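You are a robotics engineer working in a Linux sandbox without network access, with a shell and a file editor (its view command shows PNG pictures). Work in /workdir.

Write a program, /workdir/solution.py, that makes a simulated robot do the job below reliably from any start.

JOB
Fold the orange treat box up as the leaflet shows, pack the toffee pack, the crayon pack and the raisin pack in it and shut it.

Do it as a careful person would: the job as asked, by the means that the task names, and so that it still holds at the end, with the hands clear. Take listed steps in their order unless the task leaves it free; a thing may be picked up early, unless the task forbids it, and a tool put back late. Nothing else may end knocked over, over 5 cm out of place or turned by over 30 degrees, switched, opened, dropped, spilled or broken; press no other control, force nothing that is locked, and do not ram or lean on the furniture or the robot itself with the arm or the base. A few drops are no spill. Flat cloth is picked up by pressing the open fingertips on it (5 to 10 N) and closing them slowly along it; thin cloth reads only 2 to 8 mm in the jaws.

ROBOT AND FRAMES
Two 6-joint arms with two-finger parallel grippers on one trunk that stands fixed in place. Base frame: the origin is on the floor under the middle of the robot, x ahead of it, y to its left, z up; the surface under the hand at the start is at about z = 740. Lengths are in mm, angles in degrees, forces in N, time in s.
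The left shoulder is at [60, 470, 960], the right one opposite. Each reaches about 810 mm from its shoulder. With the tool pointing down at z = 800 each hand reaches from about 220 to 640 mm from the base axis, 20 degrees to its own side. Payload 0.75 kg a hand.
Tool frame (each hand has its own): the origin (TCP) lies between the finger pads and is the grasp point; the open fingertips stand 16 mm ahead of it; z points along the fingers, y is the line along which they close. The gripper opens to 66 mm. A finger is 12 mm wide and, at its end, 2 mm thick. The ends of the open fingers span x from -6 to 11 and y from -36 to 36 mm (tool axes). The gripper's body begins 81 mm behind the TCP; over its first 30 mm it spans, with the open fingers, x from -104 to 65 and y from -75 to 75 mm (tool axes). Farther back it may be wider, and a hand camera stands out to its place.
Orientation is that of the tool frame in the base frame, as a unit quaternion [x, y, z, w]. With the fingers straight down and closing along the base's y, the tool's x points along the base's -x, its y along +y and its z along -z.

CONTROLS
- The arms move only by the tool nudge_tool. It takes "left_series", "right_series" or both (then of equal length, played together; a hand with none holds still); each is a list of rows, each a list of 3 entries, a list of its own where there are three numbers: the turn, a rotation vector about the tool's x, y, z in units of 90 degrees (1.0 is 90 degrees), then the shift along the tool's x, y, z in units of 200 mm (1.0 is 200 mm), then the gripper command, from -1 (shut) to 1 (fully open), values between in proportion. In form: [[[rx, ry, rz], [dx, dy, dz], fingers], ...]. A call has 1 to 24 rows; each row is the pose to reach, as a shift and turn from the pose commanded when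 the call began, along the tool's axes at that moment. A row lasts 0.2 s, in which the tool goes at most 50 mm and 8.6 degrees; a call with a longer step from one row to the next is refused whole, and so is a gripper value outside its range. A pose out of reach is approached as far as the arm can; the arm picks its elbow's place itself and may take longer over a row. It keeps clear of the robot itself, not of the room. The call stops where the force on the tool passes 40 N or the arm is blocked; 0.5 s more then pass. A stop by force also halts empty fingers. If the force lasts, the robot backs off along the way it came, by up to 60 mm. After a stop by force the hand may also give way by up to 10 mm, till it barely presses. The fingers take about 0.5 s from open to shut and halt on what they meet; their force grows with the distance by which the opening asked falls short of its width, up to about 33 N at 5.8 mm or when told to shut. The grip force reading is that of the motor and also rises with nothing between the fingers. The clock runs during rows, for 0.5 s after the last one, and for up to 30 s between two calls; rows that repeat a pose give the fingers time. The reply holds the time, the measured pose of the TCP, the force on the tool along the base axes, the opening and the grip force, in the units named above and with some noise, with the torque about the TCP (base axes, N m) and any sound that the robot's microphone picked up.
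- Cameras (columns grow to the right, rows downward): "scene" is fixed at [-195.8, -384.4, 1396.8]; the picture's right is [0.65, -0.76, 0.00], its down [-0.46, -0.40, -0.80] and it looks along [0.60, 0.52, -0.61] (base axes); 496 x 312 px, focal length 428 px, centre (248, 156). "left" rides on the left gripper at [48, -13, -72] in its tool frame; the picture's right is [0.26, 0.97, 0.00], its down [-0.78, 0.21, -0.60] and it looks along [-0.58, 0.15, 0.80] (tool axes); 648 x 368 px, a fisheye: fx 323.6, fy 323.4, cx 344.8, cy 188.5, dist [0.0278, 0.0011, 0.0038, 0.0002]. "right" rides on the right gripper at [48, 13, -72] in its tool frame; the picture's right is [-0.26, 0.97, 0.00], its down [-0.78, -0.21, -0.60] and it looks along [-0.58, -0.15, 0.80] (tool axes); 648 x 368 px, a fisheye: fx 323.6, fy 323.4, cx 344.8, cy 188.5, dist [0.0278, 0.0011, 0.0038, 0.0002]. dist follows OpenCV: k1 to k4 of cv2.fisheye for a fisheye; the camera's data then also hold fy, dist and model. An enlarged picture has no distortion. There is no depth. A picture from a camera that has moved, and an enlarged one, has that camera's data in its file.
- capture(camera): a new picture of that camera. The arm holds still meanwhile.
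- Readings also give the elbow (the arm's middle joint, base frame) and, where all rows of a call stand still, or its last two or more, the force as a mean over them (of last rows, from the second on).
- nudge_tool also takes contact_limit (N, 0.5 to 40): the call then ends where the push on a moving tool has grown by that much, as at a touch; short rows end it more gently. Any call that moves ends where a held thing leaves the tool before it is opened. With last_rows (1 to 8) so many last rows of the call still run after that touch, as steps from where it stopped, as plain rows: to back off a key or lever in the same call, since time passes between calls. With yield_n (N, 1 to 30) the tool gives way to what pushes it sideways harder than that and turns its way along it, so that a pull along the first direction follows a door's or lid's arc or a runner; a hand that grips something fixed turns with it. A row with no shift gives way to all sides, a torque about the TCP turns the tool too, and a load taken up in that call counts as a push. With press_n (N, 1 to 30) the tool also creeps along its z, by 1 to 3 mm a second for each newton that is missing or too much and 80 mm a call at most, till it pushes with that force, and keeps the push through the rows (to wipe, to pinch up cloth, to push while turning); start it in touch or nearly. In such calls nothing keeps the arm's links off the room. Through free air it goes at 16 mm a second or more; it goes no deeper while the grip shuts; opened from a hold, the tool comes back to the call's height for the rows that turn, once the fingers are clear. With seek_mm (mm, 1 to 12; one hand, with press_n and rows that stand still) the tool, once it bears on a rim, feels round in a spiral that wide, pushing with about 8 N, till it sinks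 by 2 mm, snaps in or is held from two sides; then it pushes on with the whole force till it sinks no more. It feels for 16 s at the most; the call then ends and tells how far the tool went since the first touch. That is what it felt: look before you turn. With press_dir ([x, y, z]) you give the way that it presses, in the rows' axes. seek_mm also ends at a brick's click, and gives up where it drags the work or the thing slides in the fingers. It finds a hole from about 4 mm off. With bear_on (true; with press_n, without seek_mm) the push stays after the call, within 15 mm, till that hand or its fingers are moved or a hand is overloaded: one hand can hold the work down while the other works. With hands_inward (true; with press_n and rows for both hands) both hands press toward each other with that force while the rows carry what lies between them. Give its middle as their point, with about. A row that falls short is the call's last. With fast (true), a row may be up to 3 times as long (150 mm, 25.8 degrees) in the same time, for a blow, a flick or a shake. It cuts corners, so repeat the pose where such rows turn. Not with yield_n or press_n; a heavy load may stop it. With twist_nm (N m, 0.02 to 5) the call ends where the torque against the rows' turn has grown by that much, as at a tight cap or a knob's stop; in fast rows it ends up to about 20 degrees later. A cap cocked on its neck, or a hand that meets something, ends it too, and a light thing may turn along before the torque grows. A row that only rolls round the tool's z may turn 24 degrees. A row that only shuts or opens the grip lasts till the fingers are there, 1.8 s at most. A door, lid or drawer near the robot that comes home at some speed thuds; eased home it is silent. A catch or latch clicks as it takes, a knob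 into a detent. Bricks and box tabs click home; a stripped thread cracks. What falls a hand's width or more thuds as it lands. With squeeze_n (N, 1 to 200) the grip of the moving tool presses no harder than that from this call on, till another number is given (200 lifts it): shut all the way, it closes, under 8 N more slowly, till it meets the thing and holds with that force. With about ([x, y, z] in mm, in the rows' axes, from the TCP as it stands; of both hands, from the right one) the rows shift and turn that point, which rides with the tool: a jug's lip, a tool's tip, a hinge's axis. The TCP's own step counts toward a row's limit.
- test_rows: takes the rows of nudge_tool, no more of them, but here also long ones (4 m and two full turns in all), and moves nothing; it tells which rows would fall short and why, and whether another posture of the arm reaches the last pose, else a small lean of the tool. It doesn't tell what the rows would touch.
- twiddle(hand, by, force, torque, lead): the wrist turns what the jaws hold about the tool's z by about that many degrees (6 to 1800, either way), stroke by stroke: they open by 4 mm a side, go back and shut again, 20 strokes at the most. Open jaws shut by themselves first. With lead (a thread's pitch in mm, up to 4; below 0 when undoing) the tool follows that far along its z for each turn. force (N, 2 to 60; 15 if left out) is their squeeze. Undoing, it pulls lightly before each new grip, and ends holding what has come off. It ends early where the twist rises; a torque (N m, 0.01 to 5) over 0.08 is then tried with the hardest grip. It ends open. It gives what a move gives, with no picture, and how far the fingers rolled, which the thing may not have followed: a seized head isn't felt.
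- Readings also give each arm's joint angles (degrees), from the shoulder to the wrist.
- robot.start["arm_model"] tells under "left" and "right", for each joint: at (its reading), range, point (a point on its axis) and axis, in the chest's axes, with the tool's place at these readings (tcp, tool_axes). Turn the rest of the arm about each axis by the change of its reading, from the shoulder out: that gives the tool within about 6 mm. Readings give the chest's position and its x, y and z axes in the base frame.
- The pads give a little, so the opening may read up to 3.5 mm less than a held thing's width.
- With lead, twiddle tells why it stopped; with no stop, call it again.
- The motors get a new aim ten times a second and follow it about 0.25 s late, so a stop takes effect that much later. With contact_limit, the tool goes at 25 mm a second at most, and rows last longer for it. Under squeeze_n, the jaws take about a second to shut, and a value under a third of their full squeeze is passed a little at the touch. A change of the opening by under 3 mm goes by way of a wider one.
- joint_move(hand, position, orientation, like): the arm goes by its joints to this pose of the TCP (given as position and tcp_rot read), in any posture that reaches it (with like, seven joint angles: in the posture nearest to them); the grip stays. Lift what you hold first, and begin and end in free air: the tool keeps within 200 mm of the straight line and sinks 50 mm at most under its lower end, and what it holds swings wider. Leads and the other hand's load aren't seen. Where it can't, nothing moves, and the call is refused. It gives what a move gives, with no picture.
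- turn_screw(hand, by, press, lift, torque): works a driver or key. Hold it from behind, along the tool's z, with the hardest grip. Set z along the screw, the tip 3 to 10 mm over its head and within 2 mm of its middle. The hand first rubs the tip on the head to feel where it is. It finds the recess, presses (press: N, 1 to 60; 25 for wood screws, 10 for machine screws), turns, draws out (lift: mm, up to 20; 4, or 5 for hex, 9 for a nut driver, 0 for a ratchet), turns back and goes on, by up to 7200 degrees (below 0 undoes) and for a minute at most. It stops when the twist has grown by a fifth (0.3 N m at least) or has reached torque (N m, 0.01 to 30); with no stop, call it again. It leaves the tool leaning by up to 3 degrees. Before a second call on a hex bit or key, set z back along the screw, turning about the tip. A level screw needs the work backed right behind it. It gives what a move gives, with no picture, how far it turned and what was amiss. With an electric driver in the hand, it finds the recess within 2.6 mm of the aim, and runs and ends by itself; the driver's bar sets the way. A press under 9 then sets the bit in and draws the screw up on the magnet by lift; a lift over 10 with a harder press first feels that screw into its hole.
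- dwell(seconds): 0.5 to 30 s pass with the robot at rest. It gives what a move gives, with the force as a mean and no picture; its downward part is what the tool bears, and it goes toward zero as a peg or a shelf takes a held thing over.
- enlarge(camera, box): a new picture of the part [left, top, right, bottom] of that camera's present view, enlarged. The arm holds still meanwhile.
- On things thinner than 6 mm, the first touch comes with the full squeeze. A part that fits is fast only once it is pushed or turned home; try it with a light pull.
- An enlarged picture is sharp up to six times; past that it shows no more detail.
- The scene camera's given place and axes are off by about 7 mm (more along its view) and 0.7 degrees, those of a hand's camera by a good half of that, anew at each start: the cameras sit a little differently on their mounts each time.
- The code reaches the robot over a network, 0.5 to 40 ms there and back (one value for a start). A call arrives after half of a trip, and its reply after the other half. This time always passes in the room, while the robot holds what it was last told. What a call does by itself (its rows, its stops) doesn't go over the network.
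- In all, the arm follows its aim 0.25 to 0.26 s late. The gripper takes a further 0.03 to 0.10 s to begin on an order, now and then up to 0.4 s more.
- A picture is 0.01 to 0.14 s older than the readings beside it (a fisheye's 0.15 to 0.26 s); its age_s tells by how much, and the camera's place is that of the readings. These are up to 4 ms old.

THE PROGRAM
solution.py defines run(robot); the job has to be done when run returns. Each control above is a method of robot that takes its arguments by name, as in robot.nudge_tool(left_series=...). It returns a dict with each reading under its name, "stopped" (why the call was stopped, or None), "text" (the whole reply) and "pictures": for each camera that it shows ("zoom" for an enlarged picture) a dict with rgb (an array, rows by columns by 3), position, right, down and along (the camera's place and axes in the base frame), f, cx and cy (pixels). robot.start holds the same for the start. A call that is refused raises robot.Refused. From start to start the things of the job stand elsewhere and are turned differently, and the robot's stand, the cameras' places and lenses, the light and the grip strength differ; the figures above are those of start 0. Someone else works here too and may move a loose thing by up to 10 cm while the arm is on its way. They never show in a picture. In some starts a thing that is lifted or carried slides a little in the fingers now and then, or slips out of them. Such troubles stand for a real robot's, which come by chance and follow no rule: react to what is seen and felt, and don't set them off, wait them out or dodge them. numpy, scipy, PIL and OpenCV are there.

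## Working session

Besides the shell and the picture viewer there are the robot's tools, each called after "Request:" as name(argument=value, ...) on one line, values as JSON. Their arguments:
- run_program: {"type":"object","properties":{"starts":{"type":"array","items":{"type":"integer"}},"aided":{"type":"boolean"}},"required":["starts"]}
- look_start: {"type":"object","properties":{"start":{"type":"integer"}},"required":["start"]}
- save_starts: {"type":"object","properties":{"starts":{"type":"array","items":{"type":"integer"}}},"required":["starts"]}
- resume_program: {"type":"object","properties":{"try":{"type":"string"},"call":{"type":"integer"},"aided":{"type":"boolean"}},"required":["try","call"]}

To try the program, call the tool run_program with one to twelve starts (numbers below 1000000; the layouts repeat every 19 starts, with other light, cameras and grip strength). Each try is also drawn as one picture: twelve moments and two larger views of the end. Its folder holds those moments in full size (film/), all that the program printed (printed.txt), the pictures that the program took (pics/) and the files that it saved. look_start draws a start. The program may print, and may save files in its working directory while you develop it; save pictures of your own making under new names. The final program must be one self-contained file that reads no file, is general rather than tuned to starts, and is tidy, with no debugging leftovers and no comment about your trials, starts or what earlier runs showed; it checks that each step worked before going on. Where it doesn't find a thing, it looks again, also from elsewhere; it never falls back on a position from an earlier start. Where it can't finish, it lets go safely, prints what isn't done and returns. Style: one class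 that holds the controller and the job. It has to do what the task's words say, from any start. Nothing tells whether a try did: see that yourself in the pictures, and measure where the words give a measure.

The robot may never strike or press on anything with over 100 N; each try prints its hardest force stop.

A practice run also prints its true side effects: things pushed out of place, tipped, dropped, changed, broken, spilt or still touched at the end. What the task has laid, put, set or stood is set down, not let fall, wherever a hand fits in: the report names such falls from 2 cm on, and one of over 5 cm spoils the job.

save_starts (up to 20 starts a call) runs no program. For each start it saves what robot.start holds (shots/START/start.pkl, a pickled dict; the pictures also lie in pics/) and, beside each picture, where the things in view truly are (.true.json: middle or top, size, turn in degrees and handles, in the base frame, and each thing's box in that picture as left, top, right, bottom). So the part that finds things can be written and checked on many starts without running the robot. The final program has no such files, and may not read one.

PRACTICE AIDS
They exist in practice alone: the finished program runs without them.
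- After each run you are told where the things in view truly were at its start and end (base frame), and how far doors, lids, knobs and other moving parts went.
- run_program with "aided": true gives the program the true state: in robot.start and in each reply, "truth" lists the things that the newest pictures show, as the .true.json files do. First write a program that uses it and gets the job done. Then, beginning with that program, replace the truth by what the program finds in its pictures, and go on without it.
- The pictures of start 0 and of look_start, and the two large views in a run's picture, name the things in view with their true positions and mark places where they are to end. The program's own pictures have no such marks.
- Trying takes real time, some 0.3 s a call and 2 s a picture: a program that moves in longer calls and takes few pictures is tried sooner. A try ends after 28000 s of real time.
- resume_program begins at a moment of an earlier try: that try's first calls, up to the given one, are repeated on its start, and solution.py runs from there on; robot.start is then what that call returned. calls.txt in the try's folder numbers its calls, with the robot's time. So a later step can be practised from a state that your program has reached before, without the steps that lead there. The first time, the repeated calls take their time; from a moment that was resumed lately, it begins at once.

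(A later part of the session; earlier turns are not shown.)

Request:
run_program(starts=[5,13,15,8], aided=true)

```text
start 5: the program ran to its end; ended at 460 s after 223 calls; force stops 1, the hardest at 42 N; side effects: none; picture: runs/083_start5/film.png
truly, at the start (base frame, mm): orange treat box middle [399.0, 89.0, 741.0], turned -88.0 degrees; toffee pack middle [337.0, -168.0, 749.0], turned -99.0 degrees; orange treat box inside top [403.0, 89.0, 743.0], turned -88.0 degrees; crayon pack middle [540.0, -110.0, 748.0], turned -93.0 degrees; raisin pack middle [519.0, -186.0, 749.0], turned -90.0 degrees; orange treat box back wall middle [475.0, 91.0, 741.0], turned to -0.0 degrees (shut 90.0, open 0.0); orange treat box front wall middle [323.0, 86.0, 741.0], turned to 0.0 degrees (shut 90.0, open 0.0); orange treat box left outer wall middle [395.0, 197.0, 741.0], turned to -0.0 degrees (shut 90.0, open 0.0); orange treat box left back ear middle [470.0, 193.0, 741.0], turned to 0.0 degrees (shut 90.0, open 0.0); orange treat box left front ear middle [321.0, 188.0, 741.0], turned to -0.0 degrees (shut 90.0, open 0.0); orange treat box left wall top middle [394.0, 224.0, 741.0], turned to -0.0 degrees (shut 90.0, open 0.0); orange treat box right outer wall middle [403.0, -19.0, 741.0], turned to -0.0 degrees (shut 90.0, open 0.0); orange treat box left inner wall middle [393.0, 251.0, 741.0], turned to 0.0 degrees (shut 90.0, open 0.0); orange treat box right back ear middle [477.0, -11.0, 741.0], turned to 0.0 degrees (shut 90.0, open 0.0); orange treat box right front ear middle [328.0, -16.0, 741.0], turned to -0.0 degrees (shut 90.0, open 0.0); orange treat box lid middle [549.0, 94.0, 741.0], turned to -0.0 degrees (shut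 90.0, open 0.0)
truly, at the end (base frame, mm): orange treat box middle [333.0, 182.0, 741.0], turned -113.0 degrees; toffee pack middle [337.0, -168.0, 749.0], turned -99.0 degrees; orange treat box inside top [337.0, 181.0, 743.0], turned -113.0 degrees; crayon pack middle [540.0, -110.0, 748.0], turned -93.0 degrees; raisin pack middle [519.0, -186.0, 749.0], turned -90.0 degrees; orange treat box tuck flap middle [388.0, 158.0, 911.0], turned to -0.0 degrees (shut 90.0, open 0.0); orange treat box left lid wing middle [421.0, 242.0, 841.0], turned to 1.0 degrees (shut 90.0, open 0.0); orange treat box lid middle [386.0, 160.0, 840.0], turned to 1.2 degrees (shut 90.0, open 0.0); orange treat box left front ear middle [334.0, 271.0, 769.0], turned to 84.4 degrees (shut 90.0, open 0.0); orange treat box left back ear middle [395.0, 247.0, 766.0], turned to 78.1 degrees (shut 90.0, open 0.0); handle tip middle [341.0, 356.0, 746.0], turned 32.0 degrees; orange treat box left wall top middle [387.0, 307.0, 742.0], turned to 1.1 degrees (shut 90.0, open 0.0); orange treat box left outer wall middle [376.0, 281.0, 742.0], turned to 0.6 degrees (shut 90.0, open 0.0); orange treat box left inner wall middle [397.0, 332.0, 743.0], turned to 0.5 degrees (shut 90.0, open 0.0); orange treat box front wall middle [281.0, 204.0, 765.0], turned to 77.7 degrees (shut 90.0, open 0.0); orange treat box back wall middle [382.0, 161.0, 766.0], turned to 86.4 degrees (shut 90.0, open 0.0)
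truly, parts that move: orange treat box back wall turns from 90 (shut) to 0 (open) degrees: -0 at the start, -0.1 to 86.7 on the way, 86.4 at the end; orange treat box front wall turns from 90 (shut) to 0 (open) degrees: 0 at the start, 0 to 146.5 on the way, 77.7 at the end; orange treat box left outer wall turns from 90 (shut) to 0 (open) degrees: -0 at the start, -0.7 to 3.6 on the way, 0.6 at the end; orange treat box left back ear turns from 90 (shut) to 0 (open) degrees: 0 at the start, -39.7 to 157.1 on the way, 78.1 at the end; orange treat box left front ear turns from 90 (shut) to 0 (open) degrees: -0 at the start, -36.7 to 163.1 on the way, 84.4 at the end; orange treat box left wall top turns from 90 (shut) to 0 (open) degrees: -0 at the start, -0.6 to 1.4 on the way, 1.1 at the end; orange treat box right outer wall turns from 90 (shut) to 0 (open) degrees: -0 at the start, -0.2 to 1 on the way, -0 at the end; orange treat box left inner wall turns from 90 (shut) to 0 (open) degrees: 0 at the start, 0 to 0.7 on the way, 0.5 at the end
Setback while folding in the ears: a move was cut short: stopped in row 8 (left hand): the force on the tool passed its limit at 42 N (the readings are from after the stop); the commanded pose is now the measured one.
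Setback while folding in the ears: the box is not to be made out.
Not done: folding in the ears, folding the side walls, packing, folding the wings, folding the tuck flap, shutting the lid.

start 13: the program ran to its end; ended at 556 s after 284 calls; force stops 0; side effects: none; picture: runs/083_start13/film.png
truly, at the start (base frame, mm): orange treat box middle [300.0, 144.0, 741.0], turned -116.0 degrees; toffee pack middle [253.0, -137.0, 749.0], turned -102.0 degrees; orange treat box inside top [303.0, 143.0, 743.0], turned -116.0 degrees; crayon pack middle [499.0, -55.0, 748.0], turned -62.0 degrees; raisin pack middle [516.0, -132.0, 749.0], turned -66.0 degrees; orange treat box left back ear middle [412.0, 203.0, 741.0], turned to 0.0 degrees (shut 90.0, open 0.0); orange treat box back wall middle [368.0, 111.0, 741.0], turned to -0.0 degrees (shut 90.0, open 0.0); orange treat box right lid wing middle [396.0, -3.0, 741.0], turned to 0.0 degrees (shut 90.0, open 0.0); orange treat box left outer wall middle [347.0, 241.0, 741.0], turned to -0.0 degrees (shut 90.0, open 0.0); orange treat box left lid wing middle [475.0, 158.0, 741.0], turned to 0.0 degrees (shut 90.0, open 0.0); orange treat box left wall top middle [360.0, 266.0, 741.0], turned to -0.0 degrees (shut 90.0, open 0.0); orange treat box lid middle [435.0, 78.0, 741.0], turned to -0.0 degrees (shut 90.0, open 0.0); orange treat box left inner wall middle [371.0, 291.0, 741.0], turned to 0.0 degrees (shut 90.0, open 0.0); orange treat box right back ear middle [322.0, 20.0, 741.0], turned to 0.0 degrees (shut 90.0, open 0.0); orange treat box left front ear middle [278.0, 269.0, 741.0], turned to -0.0 degrees (shut 90.0, open 0.0); orange treat box front wall middle [232.0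, 178.0, 741.0], turned to 0.0 degrees (shut 90.0, open 0.0)
truly, at the end (base frame, mm): orange treat box middle [350.0, 109.0, 741.0], turned -91.0 degrees; toffee pack middle [297.0, -178.0, 749.0], turned -90.0 degrees; orange treat box inside top [354.0, 109.0, 743.0], turned -91.0 degrees; crayon pack middle [388.0, -177.0, 748.0], turned -90.0 degrees; raisin pack middle [516.0, -132.0, 749.0], turned -66.0 degrees; orange treat box left lid wing middle [409.0, 198.0, 841.0], turned to 0.1 degrees (shut 90.0, open 0.0); orange treat box tuck flap middle [412.0, 108.0, 911.0], turned to -0.0 degrees (shut 90.0, open 0.0); orange treat box left inner wall middle [352.0, 272.0, 742.0], turned to 0.4 degrees (shut 90.0, open 0.0); orange treat box left front ear middle [318.0, 197.0, 766.0], turned to 70.4 degrees (shut 90.0, open 0.0); orange treat box left wall top middle [352.0, 245.0, 742.0], turned to 1.2 degrees (shut 90.0, open 0.0); orange treat box left back ear middle [382.0, 192.0, 766.0], turned to 80.3 degrees (shut 90.0, open 0.0); handle tip middle [309.0, 392.0, 746.0], turned 0.0 degrees; orange treat box left outer wall middle [351.0, 217.0, 741.0], turned to -0.0 degrees (shut 90.0, open 0.0); orange treat box lid middle [408.0, 108.0, 840.0], turned to 1.0 degrees (shut 90.0, open 0.0); handle tip middle [309.0, 440.0, 746.0], turned 0.0 degrees; tipped twine middle [420.0, 416.0, 742.0]
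truly, parts that move: orange treat box left back ear turns from 90 (shut) to 0 (open) degrees: 0 at the start, -39.1 to 156.7 on the way, 80.3 at the end; orange treat box back wall turns from 90 (shut) to 0 (open) degrees: -0 at the start, -0.1 to 86.5 on the way, 85.8 at the end; orange treat box right lid wing turns from 90 (shut) to 0 (open) degrees: 0 at the start, 0 to 4.8 on the way, 1.2 at the end; orange treat box left outer wall turns from 90 (shut) to 0 (open) degrees: -0 at the start, -0.7 to 3.3 on the way, -0 at the end; orange treat box left lid wing turns from 90 (shut) to 0 (open) degrees: 0 at the start, 0 to 0.1 on the way, 0.1 at the end; orange treat box left wall top turns from 90 (shut) to 0 (open) degrees: -0 at the start, -0.4 to 1.3 on the way, 1.2 at the end; orange treat box lid turns from 90 (shut) to 0 (open) degrees: -0 at the start, -1 to 4.4 on the way, 1 at the end; orange treat box left inner wall turns from 90 (shut) to 0 (open) degrees: 0 at the start, 0 to 0.5 on the way, 0.4 at the end
Setback while folding the side walls: the right wall's tab does not click.
Setback while folding the side walls: the right wall's tab does not click.
Not done: folding the side walls, packing, folding the wings, folding the tuck flap, shutting the lid.

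start 15: the program ran to its end; ended at 565 s after 287 calls; force stops 1, the hardest at 50 N; side effects: none; picture: runs/083_start15/film.png
truly, at the start (base frame, mm): orange treat box middle [362.0, 140.0, 741.0], turned -58.0 degrees; toffee pack middle [264.0, -43.0, 749.0], turned -58.0 degrees; orange treat box inside top [366.0, 142.0, 743.0], turned -58.0 degrees; crayon pack middle [347.0, -158.0, 748.0], turned -88.0 degrees; raisin pack middle [516.0, -125.0, 749.0], turned -96.0 degrees; orange treat box right front ear middle [353.0, 14.0, 741.0], turned to -0.0 degrees (shut 90.0, open 0.0); orange treat box front wall middle [298.0, 100.0, 741.0], turned to 0.0 degrees (shut 90.0, open 0.0); orange treat box left outer wall middle [305.0, 231.0, 741.0], turned to -0.0 degrees (shut 90.0, open 0.0); orange treat box left front ear middle [245.0, 187.0, 741.0], turned to -0.0 degrees (shut 90.0, open 0.0); orange treat box right inner wall middle [449.0, 2.0, 741.0], turned to 0.0 degrees (shut 90.0, open 0.0); orange treat box back wall middle [427.0, 181.0, 741.0], turned to -0.0 degrees (shut 90.0, open 0.0); orange treat box right wall top middle [435.0, 25.0, 741.0], turned to -0.0 degrees (shut 90.0, open 0.0); orange treat box left wall top middle [290.0, 255.0, 741.0], turned to -0.0 degrees (shut 90.0, open 0.0); orange treat box right outer wall middle [420.0, 49.0, 741.0], turned to -0.0 degrees (shut 90.0, open 0.0); orange treat box left back ear middle [371.0, 266.0, 741.0], turned to 0.0 degrees (shut 90.0, open 0.0); orange treat box left inner wall middle [275.0, 278.0, 741.0], turned to 0.0 degrees (shut 90.0, open 0.0)
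truly, at the end (base frame, mm): orange treat box middle [374.0, 110.0, 742.0], turned -86.0 degrees; toffee pack middle [438.0, -152.0, 749.0], turned -90.0 degrees; orange treat box inside top [378.0, 110.0, 743.0], turned -86.0 degrees; crayon pack middle [347.0, -158.0, 748.0], turned -88.0 degrees; raisin pack middle [516.0, -125.0, 749.0], turned -96.0 degrees; orange treat box left lid wing middle [430.0, 204.0, 841.0], turned to -4.0 degrees (shut 90.0, open 0.0); orange treat box tuck flap middle [443.0, 115.0, 910.0], turned to -0.0 degrees (shut 90.0, open 0.0); orange treat box left inner wall middle [362.0, 272.0, 743.0], turned to 1.1 degrees (shut 90.0, open 0.0); orange treat box left front ear middle [335.0, 195.0, 766.0], turned to 70.2 degrees (shut 90.0, open 0.0); orange treat box left back ear middle [400.0, 198.0, 767.0], turned to 75.6 degrees (shut 90.0, open 0.0); orange treat box left wall top middle [364.0, 246.0, 742.0], turned to 1.2 degrees (shut 90.0, open 0.0); orange treat box lid middle [436.0, 115.0, 840.0], turned to 0.3 degrees (shut 90.0, open 0.0); handle tip middle [309.0, 392.0, 746.0], turned 0.0 degrees; orange treat box left outer wall middle [366.0, 218.0, 741.0], turned to -0.0 degrees (shut 90.0, open 0.0); handle tip middle [309.0, 440.0, 746.0], turned 0.0 degrees; tipped twine middle [420.0, 416.0, 742.0]
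truly, parts that move: orange treat box right front ear turns from 90 (shut) to 0 (open) degrees: -0 at the start, -27.7 to 167.1 on the way, 86.5 at the end; orange treat box front wall turns from 90 (shut) to 0 (open) degrees: 0 at the start, -0.1 to 146.3 on the way, 85.6 at the end; orange treat box left outer wall turns from 90 (shut) to 0 (open) degrees: -0 at the start, -0.6 to 6.3 on the way, -0 at the end; orange treat box left front ear turns from 90 (shut) to 0 (open) degrees: -0 at the start, -36.7 to 172 on the way, 70.2 at the end; orange treat box right inner wall turns from 90 (shut) to 0 (open) degrees: 0 at the start, 0 to 133.4 on the way, 70.9 at the end; orange treat box back wall turns from 90 (shut) to 0 (open) degrees: -0 at the start, -0.1 to 87.1 on the way, 84 at the end; orange treat box right wall top turns from 90 (shut) to 0 (open) degrees: -0 at the start, -0.7 to 14.6 on the way, 2.5 at the end; orange treat box left wall top turns from 90 (shut) to 0 (open) degrees: -0 at the start, -0.7 to 1.2 on the way, 1.2 at the end
Setback while folding the side walls: the right wall's tab does not click.
Setback while folding the side walls: a move was cut short: stopped in row 3 (right hand): the force on the tool passed its limit at 50 N (the readings are from after the stop); the commanded pose is now the measured one.
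Not done: folding the side walls, packing, folding the wings, folding the tuck flap, shutting the lid.

start 8: the program ran to its end; ended at 651 s after 333 calls; force stops 1, the hardest at 47 N; side effects: none; picture: runs/083_start8/film.png
truly, at the start (base frame, mm): orange treat box middle [352.0, 73.0, 741.0], turned -120.0 degrees; toffee pack middle [312.0, -162.0, 749.0], turned -100.0 degrees; orange treat box inside top [355.0, 71.0, 743.0], turned -120.0 degrees; crayon pack middle [414.0, -150.0, 748.0], turned -97.0 degrees; raisin pack middle [518.0, -164.0, 749.0], turned -94.0 degrees; mug middle [597.0, -330.0, 927.0], turned -160.0 degrees; orange treat box front wall middle [286.0, 111.0, 741.0], turned to 0.0 degrees (shut 90.0, open 0.0); orange treat box left front ear middle [338.0, 199.0, 741.0], turned to -0.0 degrees (shut 90.0, open 0.0); orange treat box left outer wall middle [405.0, 167.0, 741.0], turned to -0.0 degrees (shut 90.0, open 0.0); orange treat box left wall top middle [419.0, 191.0, 741.0], turned to -0.0 degrees (shut 90.0, open 0.0); orange treat box back wall middle [418.0, 35.0, 741.0], turned to -0.0 degrees (shut 90.0, open 0.0); orange treat box left back ear middle [467.0, 125.0, 741.0], turned to 0.0 degrees (shut 90.0, open 0.0); orange treat box right front ear middle [236.0, 22.0, 741.0], turned to -0.0 degrees (shut 90.0, open 0.0); orange treat box left inner wall middle [433.0, 214.0, 741.0], turned to 0.0 degrees (shut 90.0, open 0.0); orange treat box right outer wall middle [298.0, -21.0, 741.0], turned to -0.0 degrees (shut 90.0, open 0.0); orange treat box right lid wing middle [439.0, -80.0, 741.0], turned to 0.0 degrees (shut 90.0, open 0.0)
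truly, at the end (base frame, mm): orange treat box middle [361.0, 118.0, 741.0], turned -87.0 degrees; toffee pack middle [312.0, -162.0, 749.0], turned -100.0 degrees; orange treat box inside top [365.0, 118.0, 743.0], turned -87.0 degrees; crayon pack middle [414.0, -150.0, 748.0], turned -97.0 degrees; raisin pack middle [518.0, -164.0, 749.0], turned -94.0 degrees; orange treat box left lid wing middle [415.0, 210.0, 841.0], turned to 0.1 degrees (shut 90.0, open 0.0); orange treat box tuck flap middle [424.0, 121.0, 911.0], turned to -0.0 degrees (shut 90.0, open 0.0); orange treat box left inner wall middle [353.0, 281.0, 742.0], turned to 0.5 degrees (shut 90.0, open 0.0); orange treat box left front ear middle [325.0, 199.0, 767.0], turned to 83.0 degrees (shut 90.0, open 0.0); orange treat box left back ear middle [389.0, 202.0, 766.0], turned to 81.9 degrees (shut 90.0, open 0.0); orange treat box lid middle [420.0, 121.0, 840.0], turned to 0.5 degrees (shut 90.0, open 0.0); orange treat box left wall top middle [355.0, 254.0, 742.0], turned to 1.3 degrees (shut 90.0, open 0.0); orange treat box left outer wall middle [356.0, 226.0, 741.0], turned to -0.0 degrees (shut 90.0, open 0.0); tipped twine middle [420.0, 416.0, 742.0]; mug middle [597.0, -330.0, 927.0], turned -160.0 degrees; orange treat box right inner wall middle [367.0, 11.0, 806.0], turned to 66.3 degrees (shut 90.0, open 0.0)
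truly, parts that move: orange treat box front wall turns from 90 (shut) to 0 (open) degrees: 0 at the start, 0 to 146 on the way, 83.4 at the end; orange treat box left front ear turns from 90 (shut) to 0 (open) degrees: -0 at the start, -37.3 to 161.1 on the way, 83 at the end; orange treat box left outer wall turns from 90 (shut) to 0 (open) degrees: -0 at the start, -0.9 to 6.3 on the way, -0 at the end; orange treat box left wall top turns from 90 (shut) to 0 (open) degrees: -0 at the start, -0.6 to 1.3 on the way, 1.3 at the end; orange treat box back wall turns from 90 (shut) to 0 (open) degrees: -0 at the start, -0 to 86.3 on the way, 85.8 at the end; orange treat box left back ear turns from 90 (shut) to 0 (open) degrees: 0 at the start, -39.1 to 159.2 on the way, 81.9 at the end; orange treat box right front ear turns from 90 (shut) to 0 (open) degrees: -0 at the start, -27 to 156.3 on the way, 88.8 at the end; orange treat box left inner wall turns from 90 (shut) to 0 (open) degrees: 0 at the start, 0 to 0.7 on the way, 0.5 at the end
Setback while laying it out: the box does not follow the fingers.
Setback while folding the side walls: the right wall's tab does not click.
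Setback while folding the side walls: a move was cut short: stopped in row 3 (right hand): the force on the tool passed its limit at 47 N (the readings are from after the stop); the commanded pose is now the measured one.
Not done: folding the side walls, packing, folding the wings, folding the tuck flap, shutting the lid.
```

```bash
cd /workdir; cut -c1-150 runs/083_start8/out.txt | sed -n 4,40p
```

```text
    right [-0.4 -0.5  0.3  1.   0.1 -1.1  0.6 -1.   3.9  0.1 -0.4 -0.2] fingers [-0.2 -0.8  3.6] 274
MARK lay_out call 34 t 71.0 wall 124 {'nud': 89, 'cap': 33} 04:02:41
  edge -216.0
  pack crayon [ 415.9 -149.8   -7.3] g129 0.93 h17
  pack raisin [ 520.4 -164.    -5.2] g112 0.91 h18
  pack toffee [ 312.4 -162.2   -9.9] g128 0.91 h18
  look 40 g229 0.97 at[353.4 75. -29.5] z-0.5 sd[0.4 0.5 0.1] err[1.4 2. 0.5]
  look 48 g179 0.97 at[328.2 107.7 -9.4] z-0.2 sd[0.4 0.5 0.2] err[1.2 1.7 0.6]
  look 56 g188 0.98 at[340.3 108.9 -6.6] z-0.1 sd[0.4 0.6 0.2] err[2.3 1.9 0.4]
  look 64 g191 0.97 at[346.1 109.3 -5. ] z-0.1 sd[0.4 0.6 0.2] err[2.1 2.3 -0. ]
  look 72 g200 0.98 at[349.2 107.7 -3.7] z-0.0 sd[0.4 0.6 0.2] err[2.2 1.7 0.3]
  look 80 g228 0.99 at[353.8 106.8 -1.4] z0.2 sd[0.3 0.5 0.1] err[2.8 0.8 0.6]
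  look 88 g218 0.96 at[355.3 108.2 -1.7] z-0.2 sd[0.3 0.5 0.1] err[2.3 1.2 0.3]
  look 96 g219 0.97 at[355.3 108.4 -1.5] z-0.2 sd[0.3 0.5 0.1] err[2.3 1.4 0.5]
Setback while laying it out: the box does not follow the fingers.
  look 99 g267 0.99 at[355.2 107.9 -1.7] z-0.1 sd[0.5 0.5 0.2] err[2.2 0.9 0.3] lo=17~7(0)
  edge -216.0
  pack crayon [ 416.3 -149.7   -7.3] g133 0.94 h17
  pack raisin [ 520.7 -163.9   -5.3] g107 0.88 h18
  pack toffee [ 312.8 -161.9  -10. ] g120 0.91 h18
  look 105 g212 0.88 at[354.7 106.7 -1. ] z-0.3 sd[0.3 0.6 0.1] err[1.7 -0.3 1. ] lo=7~2(0)
  look 113 g221 0.97 at[357.1 106.8 -1.4] z-0.3 sd[0.3 0.5 0.1] err[2.1 0.8 0.6]
  look 121 g228 0.98 at[357. 107.9 -1.2] z-0.1 sd[0.3 0.5 0.1] err[2. 0.9 0.8]
MARK raise_walls call 121 t 218.0 wall 344 {'nud': 283, 'cap': 56} 04:06:22
  look 128 g210 0.96 at[355.6 106.2 -0.2] z-0.5 sd[0.4 0.3 0.1] err[2.6 1.2 -0.2]
  look 152 g214 0.98 at[356.2 104.8 -0.4] z-0.4 sd[0.4 0.3 0.1] err[2.2 0.8 0.6] lbe=19~2 lfe=-1~6(20) rfe=-6~2(0)
  look 165 g201 0.98 at[357. 105.1 -0.3] z-0.1 sd[0.3 0.4 0.1] err[3. 1.1 0.7] lfe=37~2(37) rfe=-6~2(1)
  look 184 g164 0.90 at[355.8 103.4 -0.4] z0.0 sd[0.4 0.6 0.2] err[2.8 0.4 0.6] B=80~1(80) lbe=3~2 rfe=-5~2(1)
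  look 202 g149 0.84 at[358.8 101.9 -1.2] z-0.1 sd[0.5 0.6 0.2] err[1.8 0.9 -0.2] F=79~1(80) lfe=5~1 rfe=-5~2(-12)
MARK fold_ears call 202 t 378.6 wall 654 {'nud': 542, 'cap': 64, 'dwe': 42} 04:11:32
  look 225 g175 0.86 at[358.2 101.2 -1. ] z0.0 sd[0.3 0.6 0.1] err[2.2 0.2 -0. ] B=79~1(78) lbe=78~24 lfe=79~23 rfe=-5~3(-12)
  look 236 g182 0.93 at[353.9 106.4 -2.5] z0.3 sd[0.7 0.6 0.2] err[0.9 2.4 -0.5]
  look 257 g220 0.97 at[359. 111.6 0.4] z0.3 sd[0.4 0.5 0.1] err[1. 2.6 0.4] B=82~1(81) rbe=78~23 rfe=78~24
MARK fold_sides call 257 t 500.4 wall 876 {'nud': 758, 'cap': 68, 'dwe': 42} 04:15:13
  look 263 g143 0.83 at[359.2 110.5 0.6] z1.1 sd[0.6 0.5 0.3] err[1.2 1.5 0.6] B=87~1(86) rfe=78~2(63)
Setback while folding the side walls: the right wall's tab does not click.
  look 296 g206 0.99 at[358.3 109.5 0.6] z-0.2 sd[0.3 0.6 0.1] err[1.3 0.5 0.6] F=88~1(87) lbe=73~23(82) lfe=75~22(83) rt=17~17 ri=16~17
```

```bash
cd /workdir; grep -A30 'MARK fold_sides' runs/083_start13/out.txt | cut -c1-170 | head -8;  grep -E 'fold_sides|raise_side|roll_side' runs/083_start13/log.txt | sed 's/ lfe=[0-9]*//; s/ lbe=[0-9]*//; s/<fold_sides//' | cut -c1-190 | head -32
```

```text
MARK fold_sides call 202 t 397.7 wall 705 {'nud': 609, 'cap': 51, 'dwe': 39} 04:12:17
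  look 208 g170 0.97 at[357.3 105.2 -0.1] z0.7 sd[0.5 0.4 0.3] err[1.3 2.2 -0.1] B=87~1(86) lfe=82~3(70)
Setback while folding the side walls: the right wall's tab does not click.
  look 240 g200 0.99 at[355.9 103.7 0.5] z-0.1 sd[0.3 0.6 0.1] err[1.9 -0.3 0.5] F=86~1(86) lfe=82~23(70) rfe=85~19 rt=15~17 ri=19~18
  look 250 g201 0.99 at[353.5 109.2 -0.7] z0.4 sd[0.3 0.6 0.1] err[1.5 4.2 0.3] lfe=82~3(70)
  look 252 g175 0.87 at[353.4 107.8 -0.6] z0.2 sd[0.5 0.4 0.3] err[1.4 1.8 0.4] B=85~1(85) lfe=82~3(70)
Setback while folding the side walls: the right wall's tab does not click.
Not done: folding the side walls, packing, folding the wings, folding the tuck flap, shutting the lid.
204 t403 right_wall:1200 R[123.6 -88.7 87.2] e[-1.4 -0.7 -2.8] F[-5 -5 0] w0.0 box[-1. -3. 1.] 0 t0 rbe=80 F=78
205 t406 right_wall:1201 R[53.7 -89.9 88.7] e[-0.3 -1.9 -6.3] F[5 4 -3] w0.0 box[-1. -3. 1.] 0 t0 rw=5 rbe=80 L=4 rfe=77
206 t407 right_wall:1202 R[100.1 -147.5 115.8] e[0.1 2.5 -4.2] F[4 3 -2] w0.0 box[-1. -3. 1.] 0 t0 B=86 F=78 rbe=80
209 t412 travel:847<raise_side R[0.9 -198.1 48.7] e[0.9 1.9 -1.3] F[4 4 -2] w0.0 box[-1. -2. 1.] 0 t0 rbe=80 rfe=77
210 t413 raise_side:1213 R[1.4 -199.4 9.9] e[1.4 0.6 1.9] F[1 2 2] w0.0 box[-1. -2. 1.] 0 t0 rbe=80 rfe=77
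211 t414 settle:783<raise_side R[0.1 -199.7 8.4] e[0.1 0.3 0.4] F[1 1 1] w0.0 box[-1. -2. 1.] 0 t0 rbe=80 rfe=77
212 t416 raise_side:1214 R[0.5 -198.9 1.8] e[0.5 1.1 0.8] F[-2 -2 2] w0.0 box[-1. -2. 1.] 0 t0 rbe=80 rfe=77
213 t418 raise_side:1215 R[2.1 -190.6 1.3] e[2.1 -8.6 0.3] F[-7 -17 10] w0.0 box[-1. -1. 1.] 0 t0 rbe=80 rfe=77
214 t420 raise_side:1216 R[3.1 -165. 45.4] e[3.1 -3.1 0.4] F[1 -4 -2] w0.0 box[-0. -1. 0.] 0 t0 ri=47 rt=14 rbe=80 rfe=77
215 t423 raise_side:1217 R[-0.1 -201.8 6.8] e[-0.1 1.2 1.8] F[-2 -3 2] w0.0 box[-0. -1. 1.] 0 t0 ri=20 rbe=80 rfe=77
216 t424 raise_side:1218 R[0.4 -188.9 3.9] e[0.4 -5.9 -1.1] F[-4 -11 3] w0.0 box[-0. -1. 1.] 0 t0 ri=19 rbe=80 rfe=77
218 t431 raise_side:1219 R[1.3 -110.4 83.9] e[1.3 -1.4 0.5] F[0 -3 1] w46.5 box[-0. -1. 1.] 0 t0 rfe=77 rbe=80 ri=39 ro=4
219 t434 roll_side:1226 R[0.7 -81.1 48.2] e[0.7 -0.5 -0.4] F[-3 -5 2] w46.5 box[-0. -1. 1.] 0 t0 rfe=77 rbe=80 ro=4 ri=39
220 t435 roll_side:1227 R[0.2 -78.9 34.9] e[0.2 -0.2 -0. ] F[-2 -2 1] w41.6 box[-0. -1. 1.] 0 t0 rfe=77 rbe=80 ro=4 ri=39
221 t436 roll_side:1230 R[0.4 -78.4 24.4] e[0.4 -1.6 -1.1] F[-2 -5 2] w35.6 box[-0. -1. 1.] 0 t0 rfe=77 rbe=80 ro=4 ri=39
222 t438 roll_side:1231 R[0.7 -74.5 10.7] e[0.7 0.3 -0.3] F[-1 -3 1] w30.0 box[-0. -0. 1.] 0 t0 rfe=78 rbe=80 ro=4 ri=39 F=78
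223 t440 roll_side:1235 R[0.9 -79.9 9.5] e[0.9 0.1 -3.3] F[7 16 0] w2.3 box[-0. -1. 0.] 0 t0 rfe=88 ro=4 rbe=80 ri=39 F=77
224 t441 roll_side:1238 R[-3. -83.4 6.4] e[-3. -3.5 -0.3] F[5 -1 20] w3.3 box[-3. -1. 0.] -1 t0 rfe=84 rbe=80 ri=39 F=81
225 t443 roll_side:1242 R[-2.8 -84. 9.4] e[-2.8 -4.1 -6.3] F[3 5 -3] w21.8 box[-3. -1. 0.] -1 t0 rfe=81 ro=4 rbe=80 ri=39
226 t444 roll_side:1235 R[-2.5 -81.1 10. ] e[-2.5 -1.2 -2.7] F[-4 0 -1] w2.3 box[-3. -3. 0.] 0 t0 rfe=90 ro=4 rbe=80 ri=39 F=79
227 t446 roll_side:1238 R[-1.6 -84.5 6.6] e[-1.6 -4.6 -0.2] F[3 0 20] w3.6 box[-3. -3. 0.] 0 t0 rfe=86 ro=3 rbe=80 ri=39 F=83
228 t447 roll_side:1242 R[-2.6 -82.8 9.3] e[-2.6 -2.9 -6.4] F[2 5 -2] w22.1 box[-3. -3. 0.] 0 t0 rfe=82 ro=4 rbe=80 ri=39 F=83
229 t449 roll_side:1235 R[-1.7 -81.7 11.3] e[-1.7 -1.7 -1.4] F[-2 3 0] w3.3 box[-2. -3. 1.] 0 t1 rfe=89 ro=4 rbe=80 ri=39 F=83
230 t451 roll_side:1238 R[-1.6 -85.2 6.1] e[-1.6 -5.3 -0.6] F[3 -2 20] w4.0 box[-3. -3. 0.] 0 t0 rfe=85 rbe=80 ri=39 F=86
231 t452 roll_side:1242 R[-1.1 -82.7 9.7] e[-1.1 -2.7 -6.1] F[2 6 -2] w22.4 box[-3. -3. 0.] 0 t0 rfe=82 ro=4 rbe=80 ri=39 F=86
243 t483 hold_flap:1008 L[-0.6 110.3 13.3] e[-0.6 -1.7 2.3] F[-2 2 1] w0.0 box[-2. 0. 2.] -0 t0 F=86 B=85
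247 t487 hold_flap:1009 L[0.3 111.3 4.6] e[0.3 -0.7 0.6] F[-3 1 3] w0.0 box[-2. -1. 1.] -0 t0 F=86 B=85
253 t499 travel:847<raise_side R[-2.7 -199.7 47.6] e[-2.7 0.3 -2.4] F[4 4 -2] w0.0 box[-1. -2. 2.] -0 t0 ri=38 ro=4 rbe=80 rfe=82
254 t501 raise_side:1213 R[-1.5 -200.2 9.9] e[-1.5 -0.2 1.9] F[1 1 2] w0.0 box[-1. -2. 2.] -0 t0 ri=38 ro=4 rbe=80 rfe=82
255 t502 settle:783<raise_side R[-0.2 -200.4 8.8] e[-0.2 -0.4 0.8] F[-4 -3 0] w0.0 box[-1. -2. 2.] -0 t0 ri=38 ro=4 rbe=80 rfe=82
256 t502 settle:783<raise_side R[0. -200.2 8.9] e[0. -0.2 0.9] F[-2 -2 1] w0.0 box[-1. -2. 2.] -0 t0 ri=38 ro=4 rbe=80 rfe=82
257 t503 settle:783<raise_side R[-0.1 -199.9 7.4] e[-0.1 0.1 -0.6] F[-2 -3 1] w0.0 box[-1. -2. 2.] -0 t0 ri=38 ro=4 rbe=80 rfe=82
```

```bash
cd /workdir; grep -n -A32 'def side(' dev_old.py | cut -c1-200; cut -c1-200 runs/052_start5/printed.txt | sed 's/ [lr][fb]e=[0-9]*//g' | head -24
```

```text
314:def side(c,sg,mk='',leave=None):
315-    h=HANDS[sg<0]; G=lambda *r,**k:c.go(**k,**{h:list(r)}); A0=attitude(0,30,0)
316-    def S(ya,z,w=0,tilt=0):
317-        lean=np.interp(tilt,(10,18),(30,0)); A=turn((1,0,0),-sg*tilt)@attitude(0,lean,0); return (np.array([0,sg*ya,z+5.2*np.sin(np.radians(lean))])+A[:,1]*np.sign(A[1,1])*sg*w/2,A,w)
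318-    c.travel(h,(0,sg*170,110),S(0,0,0,18)[1],0)
319-    G(S(200,50,0,18),S(200,8,0,18),step=20,exact=True); G(S(200,1,0,18),step=3,hold=1)
320-    G(S(192,1,0,18),S(182,1,0,18),step=3,hold=1); rep(c,'touch',h)
321-    def E(a,over,below,*k): a=np.radians(a); return S(85.2+107*np.cos(a)-over,1.5+107*np.sin(a)-below,*k)
322-    G(*[E(a,10+a/5,min(10,a*.9),0,18) for a in range(3,31,3)],step=12,hold=1); rep(c,'lift',h)
323-    G(S(205,45,0,18),S(203,5,0,18),step=12,hold=1); rep(c,'back',h)
324-    G(S(183,5,0,18),step=4,hold=1); rep(c,'touch',h)
325-    for lo,hi in ((12,30),(33,60),(63,87)):
326-        G(*[E(a,np.interp(a,(12,40,90),(9,12,4)),np.interp(a,(12,40,90),(16,17,24)),np.interp(a,(60,87),(0,46)),np.interp(a,(30,60,87),(18,15,10))) for a in range(lo,hi+1,3)],step=12,hold=1); rep(
327-    c.mark(mk+'up'); side2(c,sg,mk,leave)
328-def side2(c,sg,mk='',leave=None):
329-    h=HANDS[sg<0]; G=lambda *r,**k:c.go(**k,**{h:list(r)}); A0=attitude(0,30,0)
330-    def S(ya,z,w=0,tilt=0):
331-        lean=np.interp(tilt,(10,18),(30,0)); A=turn((1,0,0),-sg*tilt)@attitude(0,lean,0); return (np.array([0,sg*ya,z+5.2*np.sin(np.radians(lean))])+A[:,1]*np.sign(A[1,1])*sg*w/2,A,w)
332-    G(S(72,72,46,10),S(62,60,46,10),S(58,50,46,10),step=6,hold=1); rep(c,'over',h)
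333-    G(S(58,36,42,10),step=6,hold=1); rep(c,'roll',h)
334-    if leave: leave(); rep(c,'left alone',h)
335-    G(S(59,26,36),step=6,hold=1); rep(c,'roll',h)
336-    G(S(60,11,30),step=6,hold=1); rep(c,'roll',h)
337-    G((S(75,11,10)[0],None,0),step=20,hold=5); rep(c,'squeezed',h)
338-    c.options=dict(squeeze_n=20); c.arms[h].push=-15*UP*(not MOCK(c)); G((S(75,5,10)[0],None,0),step=3,hold=3); rep(c,'down',h); c.arms[h].push=0*UP
339-    G((S(75,14,10)[0],None,0),step=10); c.options=dict(squeeze_n=200); G((S(75,14,10)[0],None,30),step=20,hold=2); rep(c,'let go',h)
340-    G((S(75,90,10)[0],),step=15); c.mark(mk+'rolled')
341-def wingpose(sg,th,lam,up=1,psi=-6,l=62,u0=27,tilt=0,back=84):
342-    p=np.radians(psi); t=np.radians(th); L=np.radians(lam); b=np.radians(back)
343-    h=np.array([-np.sin(p),0,np.cos(p)]); n=np.array([-np.cos(p),0,-np.sin(p)]); Y=np.array([0,sg,0.])
344-    u=Y*np.cos(t)+n*np.sin(t); d=-(h*np.cos(L)+u*np.sin(L)); x=up*(h*np.sin(L)-u*np.cos(L))
345-    A=np.c_[x,np.cross(d,x),d]
346-    return np.array([51.5+49*np.cos(b),sg*72,1.5+49*np.sin(b)])+l*h+u0*u, turn(u,sg*tilt)@A
   ! 149 heard: click
149 down F[ 5  0 27] w9.3 R[  0.8 -78.2  22.7] e[ 0.8  1.8 10.7] box[1. 1. 1.] 0 t0 F=84 ro=90 rt=82 ri=99 B~84 LID~85
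150 holding F[10  8 14] w8.6 R[ -5.3 -78.7  22.6] e[-5.3  1.3  4.6] box[-3.  0.  1.] -2 t0 F=84 ro=90 rt=82 ri=98 B~84 LID~85
MARK right call 151 t 284.2
159 touch F[-8 16  9] w0.0 L[  2.7 189.7   1.3] e[2.7 7.7 0.3] box[-2. -1.  4.] -1 t2 F=84 B=84 ro=90 rt=86 ri=95 LID~85
160 lift F[ 0  4 -1] w0.0 L[  3.9 162.9  46.7] e[3.9 1.1 1.7] box[-2. -2.  2.] -2 t0 F=84 lo=6 lt=16 li=38 ro=89 rt=86 ri=95 B~84 LID~85
161 back F[-2  2  2] w0.0 L[  0.8 201.    6.4] e[ 0.8 -2.   1.4] box[-2. -2.  3.] -2 t1 F=84 B=84 li=15 ro=90 rt=87 ri=94 LID~85
162 touch F[-4  8  4] w0.0 L[  1.8 185.6   5. ] e[ 1.8  2.6 -0. ] box[-2. -2.  3.] -2 t1 F=84 B=84 lo=-4 lt=5 li=21 ro=89 rt=87 ri=94 LID~85
163 lift 30 F[-1  2 -2] w0.0 L[  1.7 167.2  40. ] e[1.7 0.2 1.6] box[-1. -2.  3.] -2 t1 F=84 lo=8 lt=13 li=34 ro=89 rt=87 ri=94 B~84 LID~85
164 lift 60 F[ 0  2 -1] w0.0 L[  2.7 131.4  77.1] e[2.7 1.5 1.7] box[-2. -2.  4.] -2 t2 lo=35 lt=15 li=36 ro=90 rt=88 ri=93 B~84 F~84 LID~85
165 lift 87 F[0 0 3] w45.8 L[  2.  108.6  85.4] e[ 2.  -0.4  2. ] box[-2. -2.  3.] -2 t1 lo=70 lt=14 li=34 ro=89 rt=88 ri=93 B~84 F~84 LID~85
MARK up call 165 t 315.4
166 over F[-2  3  4] w45.8 L[ 4.2 80.3 52.7] e[ 4.2 -0.3  4.1] box[-2. -2.  2.] -2 t0 lo=91 lt=59 li=36 ro=89 rt=88 ri=93 B~84 F~84 LID~85
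167 roll F[-1  1  3] w42.2 L[ 2.5 73.1 39.2] e[ 2.5 -5.6  4.2] box[-2. -2.  1.] -2 t0 lo=86 lt=85 li=35 ro=89 rt=88 ri=93 B~84 F~84 LID~85
170 left alone F[-2  2  3] w42.2 L[ 3.  72.  39.2] e[ 3.  -6.7  4.3] box[-4. -1.  1.] 0 t0 F=84 B=84 lo=85 lt=85 li=33 rt=87
171 roll F[-1  3  3] w35.8 L[ 2.8 74.5 32.8] e[ 2.8 -2.5  4.2] box[-4.  6.  1.] 0 t0 F=84 B=84 lo=87 lt=91 li=41 rt=87
172 roll F[-1  1  1] w25.6 L[ 3.8 70.2 26.2] e[ 3.8 -4.3  3.6] box[-3. -3.  1.] 0 t0 F=84 B=84 lo=88 lt=91 li=60 rt=87
173 squeezed F[ 3 -3  0] w16.6 L[ 3.9 77.2 26.2] e[ 3.9 -2.8  4.6] box[-3.  0.  1.] 0 t0 F=84 B=84 lo=89 lt=86 li=78 rt=87
174 down F[-5  8 34] w16.0 L[ 1.8 77.2 25.6] e[ 1.8 -2.8 13. ] box[-4.  0.  1.] 1 t0 F=84 B=84 lo=89 lt=83 li=82 rt=87
176 let go F[ 1 -1  3] w30.4 L[ 2.1 77.8 24.2] e[ 2.1 -2.2  2.6] box[-5.  6.  1.] 0 t0 F=84 B=84 lo=87 lt=77 li=71 rt=87
MARK rolled call 177 t 335.6
```

```bash
cd /workdir; for s in 15 8; do grep -E 'raise_side|roll_side' runs/083_start$s/log.txt | grep -v settle | sed 's/ [lr][fb]e=[0-9]*//g; s/<fold_sides//' | cut -c1-150 | sed -n 3,10p; echo; done; grep drag_to runs/083_start8/log.txt | cut -c1-130 | sed -n 9,18p
```

```text
222 t435 raise_side:1214 R[1.2 -199.6 1.7] e[1.2 0.4 0.7] F[-1 -2 4] w0.0 box[-5. -3. 1.] -0 t0 lw=-4
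223 t437 raise_side:1215 R[1.1 -190.9 1.6] e[1.1 -8.9 0.6] F[-8 -19 13] w0.0 box[-5. -3. 1.] -0 t0 lw=-4
224 t440 raise_side:1216 R[3.1 -168.4 44.6] e[3.1 -6.5 -0.4] F[2 -3 -1] w0.0 box[-4. -2. 0.] 1 t0 ri=40 rt=15 rw=6
225 t442 raise_side:1217 R[-0.4 -202.6 5.3] e[-0.4 0.4 0.3] F[-2 -1 2] w0.0 box[-4. -2. 1.] 1 t0 ri=17 lw=-4
226 t444 raise_side:1218 R[-1.5 -189.9 1.6] e[-1.5 -6.9 -3.4] F[-6 -10 3] w0.0 box[-4. -2. 1.] 1 t0 ri=16 lw=-4
228 t451 raise_side:1219 R[1.9 -110.9 81.2] e[1.9 -2. -2.2] F[-1 -4 1] w46.2 box[-3. -2. 1.] 1 t0 rw=6 ri=33 ro=13
229 t453 roll_side:1226 R[0.1 -83.4 47.8] e[0.1 -2.8 -0.8] F[-2 -5 2] w46.2 box[-3. -2. 1.] 1 t0 ro=13 ri=33 rw=6
230 t455 roll_side:1227 R[0.3 -78.7 33.1] e[0.3 0. -1.9] F[-1 -4 1] w41.6 box[-3. -2. 1.] 1 t0 ro=13 ri=33 rw=6

268 t520 raise_side:1214 R[0.6 -199.6 1.6] e[0.6 0.4 0.6] F[-3 -4 3] w0.0 box[-1. -1. 1.] -1 t0
269 t522 raise_side:1215 R[2. -191.8 1.6] e[2. -9.8 0.6] F[-8 -18 14] w0.0 box[-1. -1. 1.] -1 t0
270 t525 raise_side:1216 R[4.6 -165.4 46.9] e[4.6 -3.5 1.9] F[1 -3 0] w0.0 box[-0. -0. -0.] 0 t0 ri=47 rt=14 rw=6
271 t527 raise_side:1217 R[0.1 -202.1 4.6] e[0.1 0.9 -0.4] F[-3 -2 2] w0.0 box[-0. -0. 1.] 0 t0 ri=20
272 t529 raise_side:1218 R[0.7 -190.2 1.8] e[0.7 -7.2 -3.2] F[-5 -13 4] w0.0 box[-0. -0. 1.] 0 t0 ri=19
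274 t536 raise_side:1219 R[0.5 -110.2 81.3] e[0.5 -1.2 -2.1] F[-2 -4 2] w46.5 box[1. -0. 1.] 0 t0 rw=6 ri=33 ro=7
275 t538 roll_side:1226 R[-0.1 -81.8 46.2] e[-0.1 -1.1 -2.4] F[-2 -4 2] w46.5 box[1. -0. 1.] 0 t0 ro=7 rw=6 ri=33
276 t539 roll_side:1227 R[0.1 -79.6 33.1] e[0.1 -0.9 -1.9] F[-1 -3 1] w41.6 box[1. -0. 1.] 0 t0 ro=7 ri=33 rw=6

51 t103 drag_to:1067<lay_out L[1.1 160.4 6.3] e[1.1 -2.6 1.3] F[1 0 2] w65.9 box[-1. -2. 2.] -1 t0 
52 t104 drag_to:1069<lay_out L[-0.1 160.4 5.3] e[-0.1 -2.6 1.3] F[4 0 15] w65.7 box[-1. -2. 2.] 0 t0 
53 t106 drag_to:1074<lay_out L[-4.6 150.1 5. ] e[-6.4 -11.9 1. ] F[-8 0 15] w65.2 box[-25. -7. 2.] -7 t0 
54 t108 drag_to:1076<lay_out L[-4.7 149. 64.1] e[-0.1 -1.2 -0.9] F[-1 1 -2] w65.9 box[-24. -5. 2.] -7 t0 
57 t115 travel:847<drag_to L[0.9 159.6 71.7] e[0.9 -3.4 1.7] F[0 -1 2] w65.9 box[-2. -2. 2.] -0 t0 
58 t116 drag_to:1066<lay_out L[1.6 159.7 11.9] e[1.6 -3.3 1.9] F[1 0 1] w65.9 box[-2. -2. 2.] -0 t0 
59 t117 drag_to:1067<lay_out L[1.2 160.5 5.9] e[1.2 -2.5 0.9] F[1 -1 1] w65.9 box[-2. -2. 2.] -0 t0 
60 t118 drag_to:1069<lay_out L[0.8 160.4 4.8] e[0.8 -2.6 0.8] F[4 -1 16] w65.5 box[-1. -2. 2.] -0 t0 
61 t119 drag_to:1074<lay_out L[-3.1 151.6 4.9] e[-4.7 -9.9 0.9] F[-7 2 16] w65.2 box[-18. -6. 2.] -5 t0 
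62 t121 drag_to:1076<lay_out L[-3. 149.9 64.7] e[0.1 -1.7 -0.2] F[0 2 -3] w65.9 box[-18. -5. 2.] -5 t0 
```

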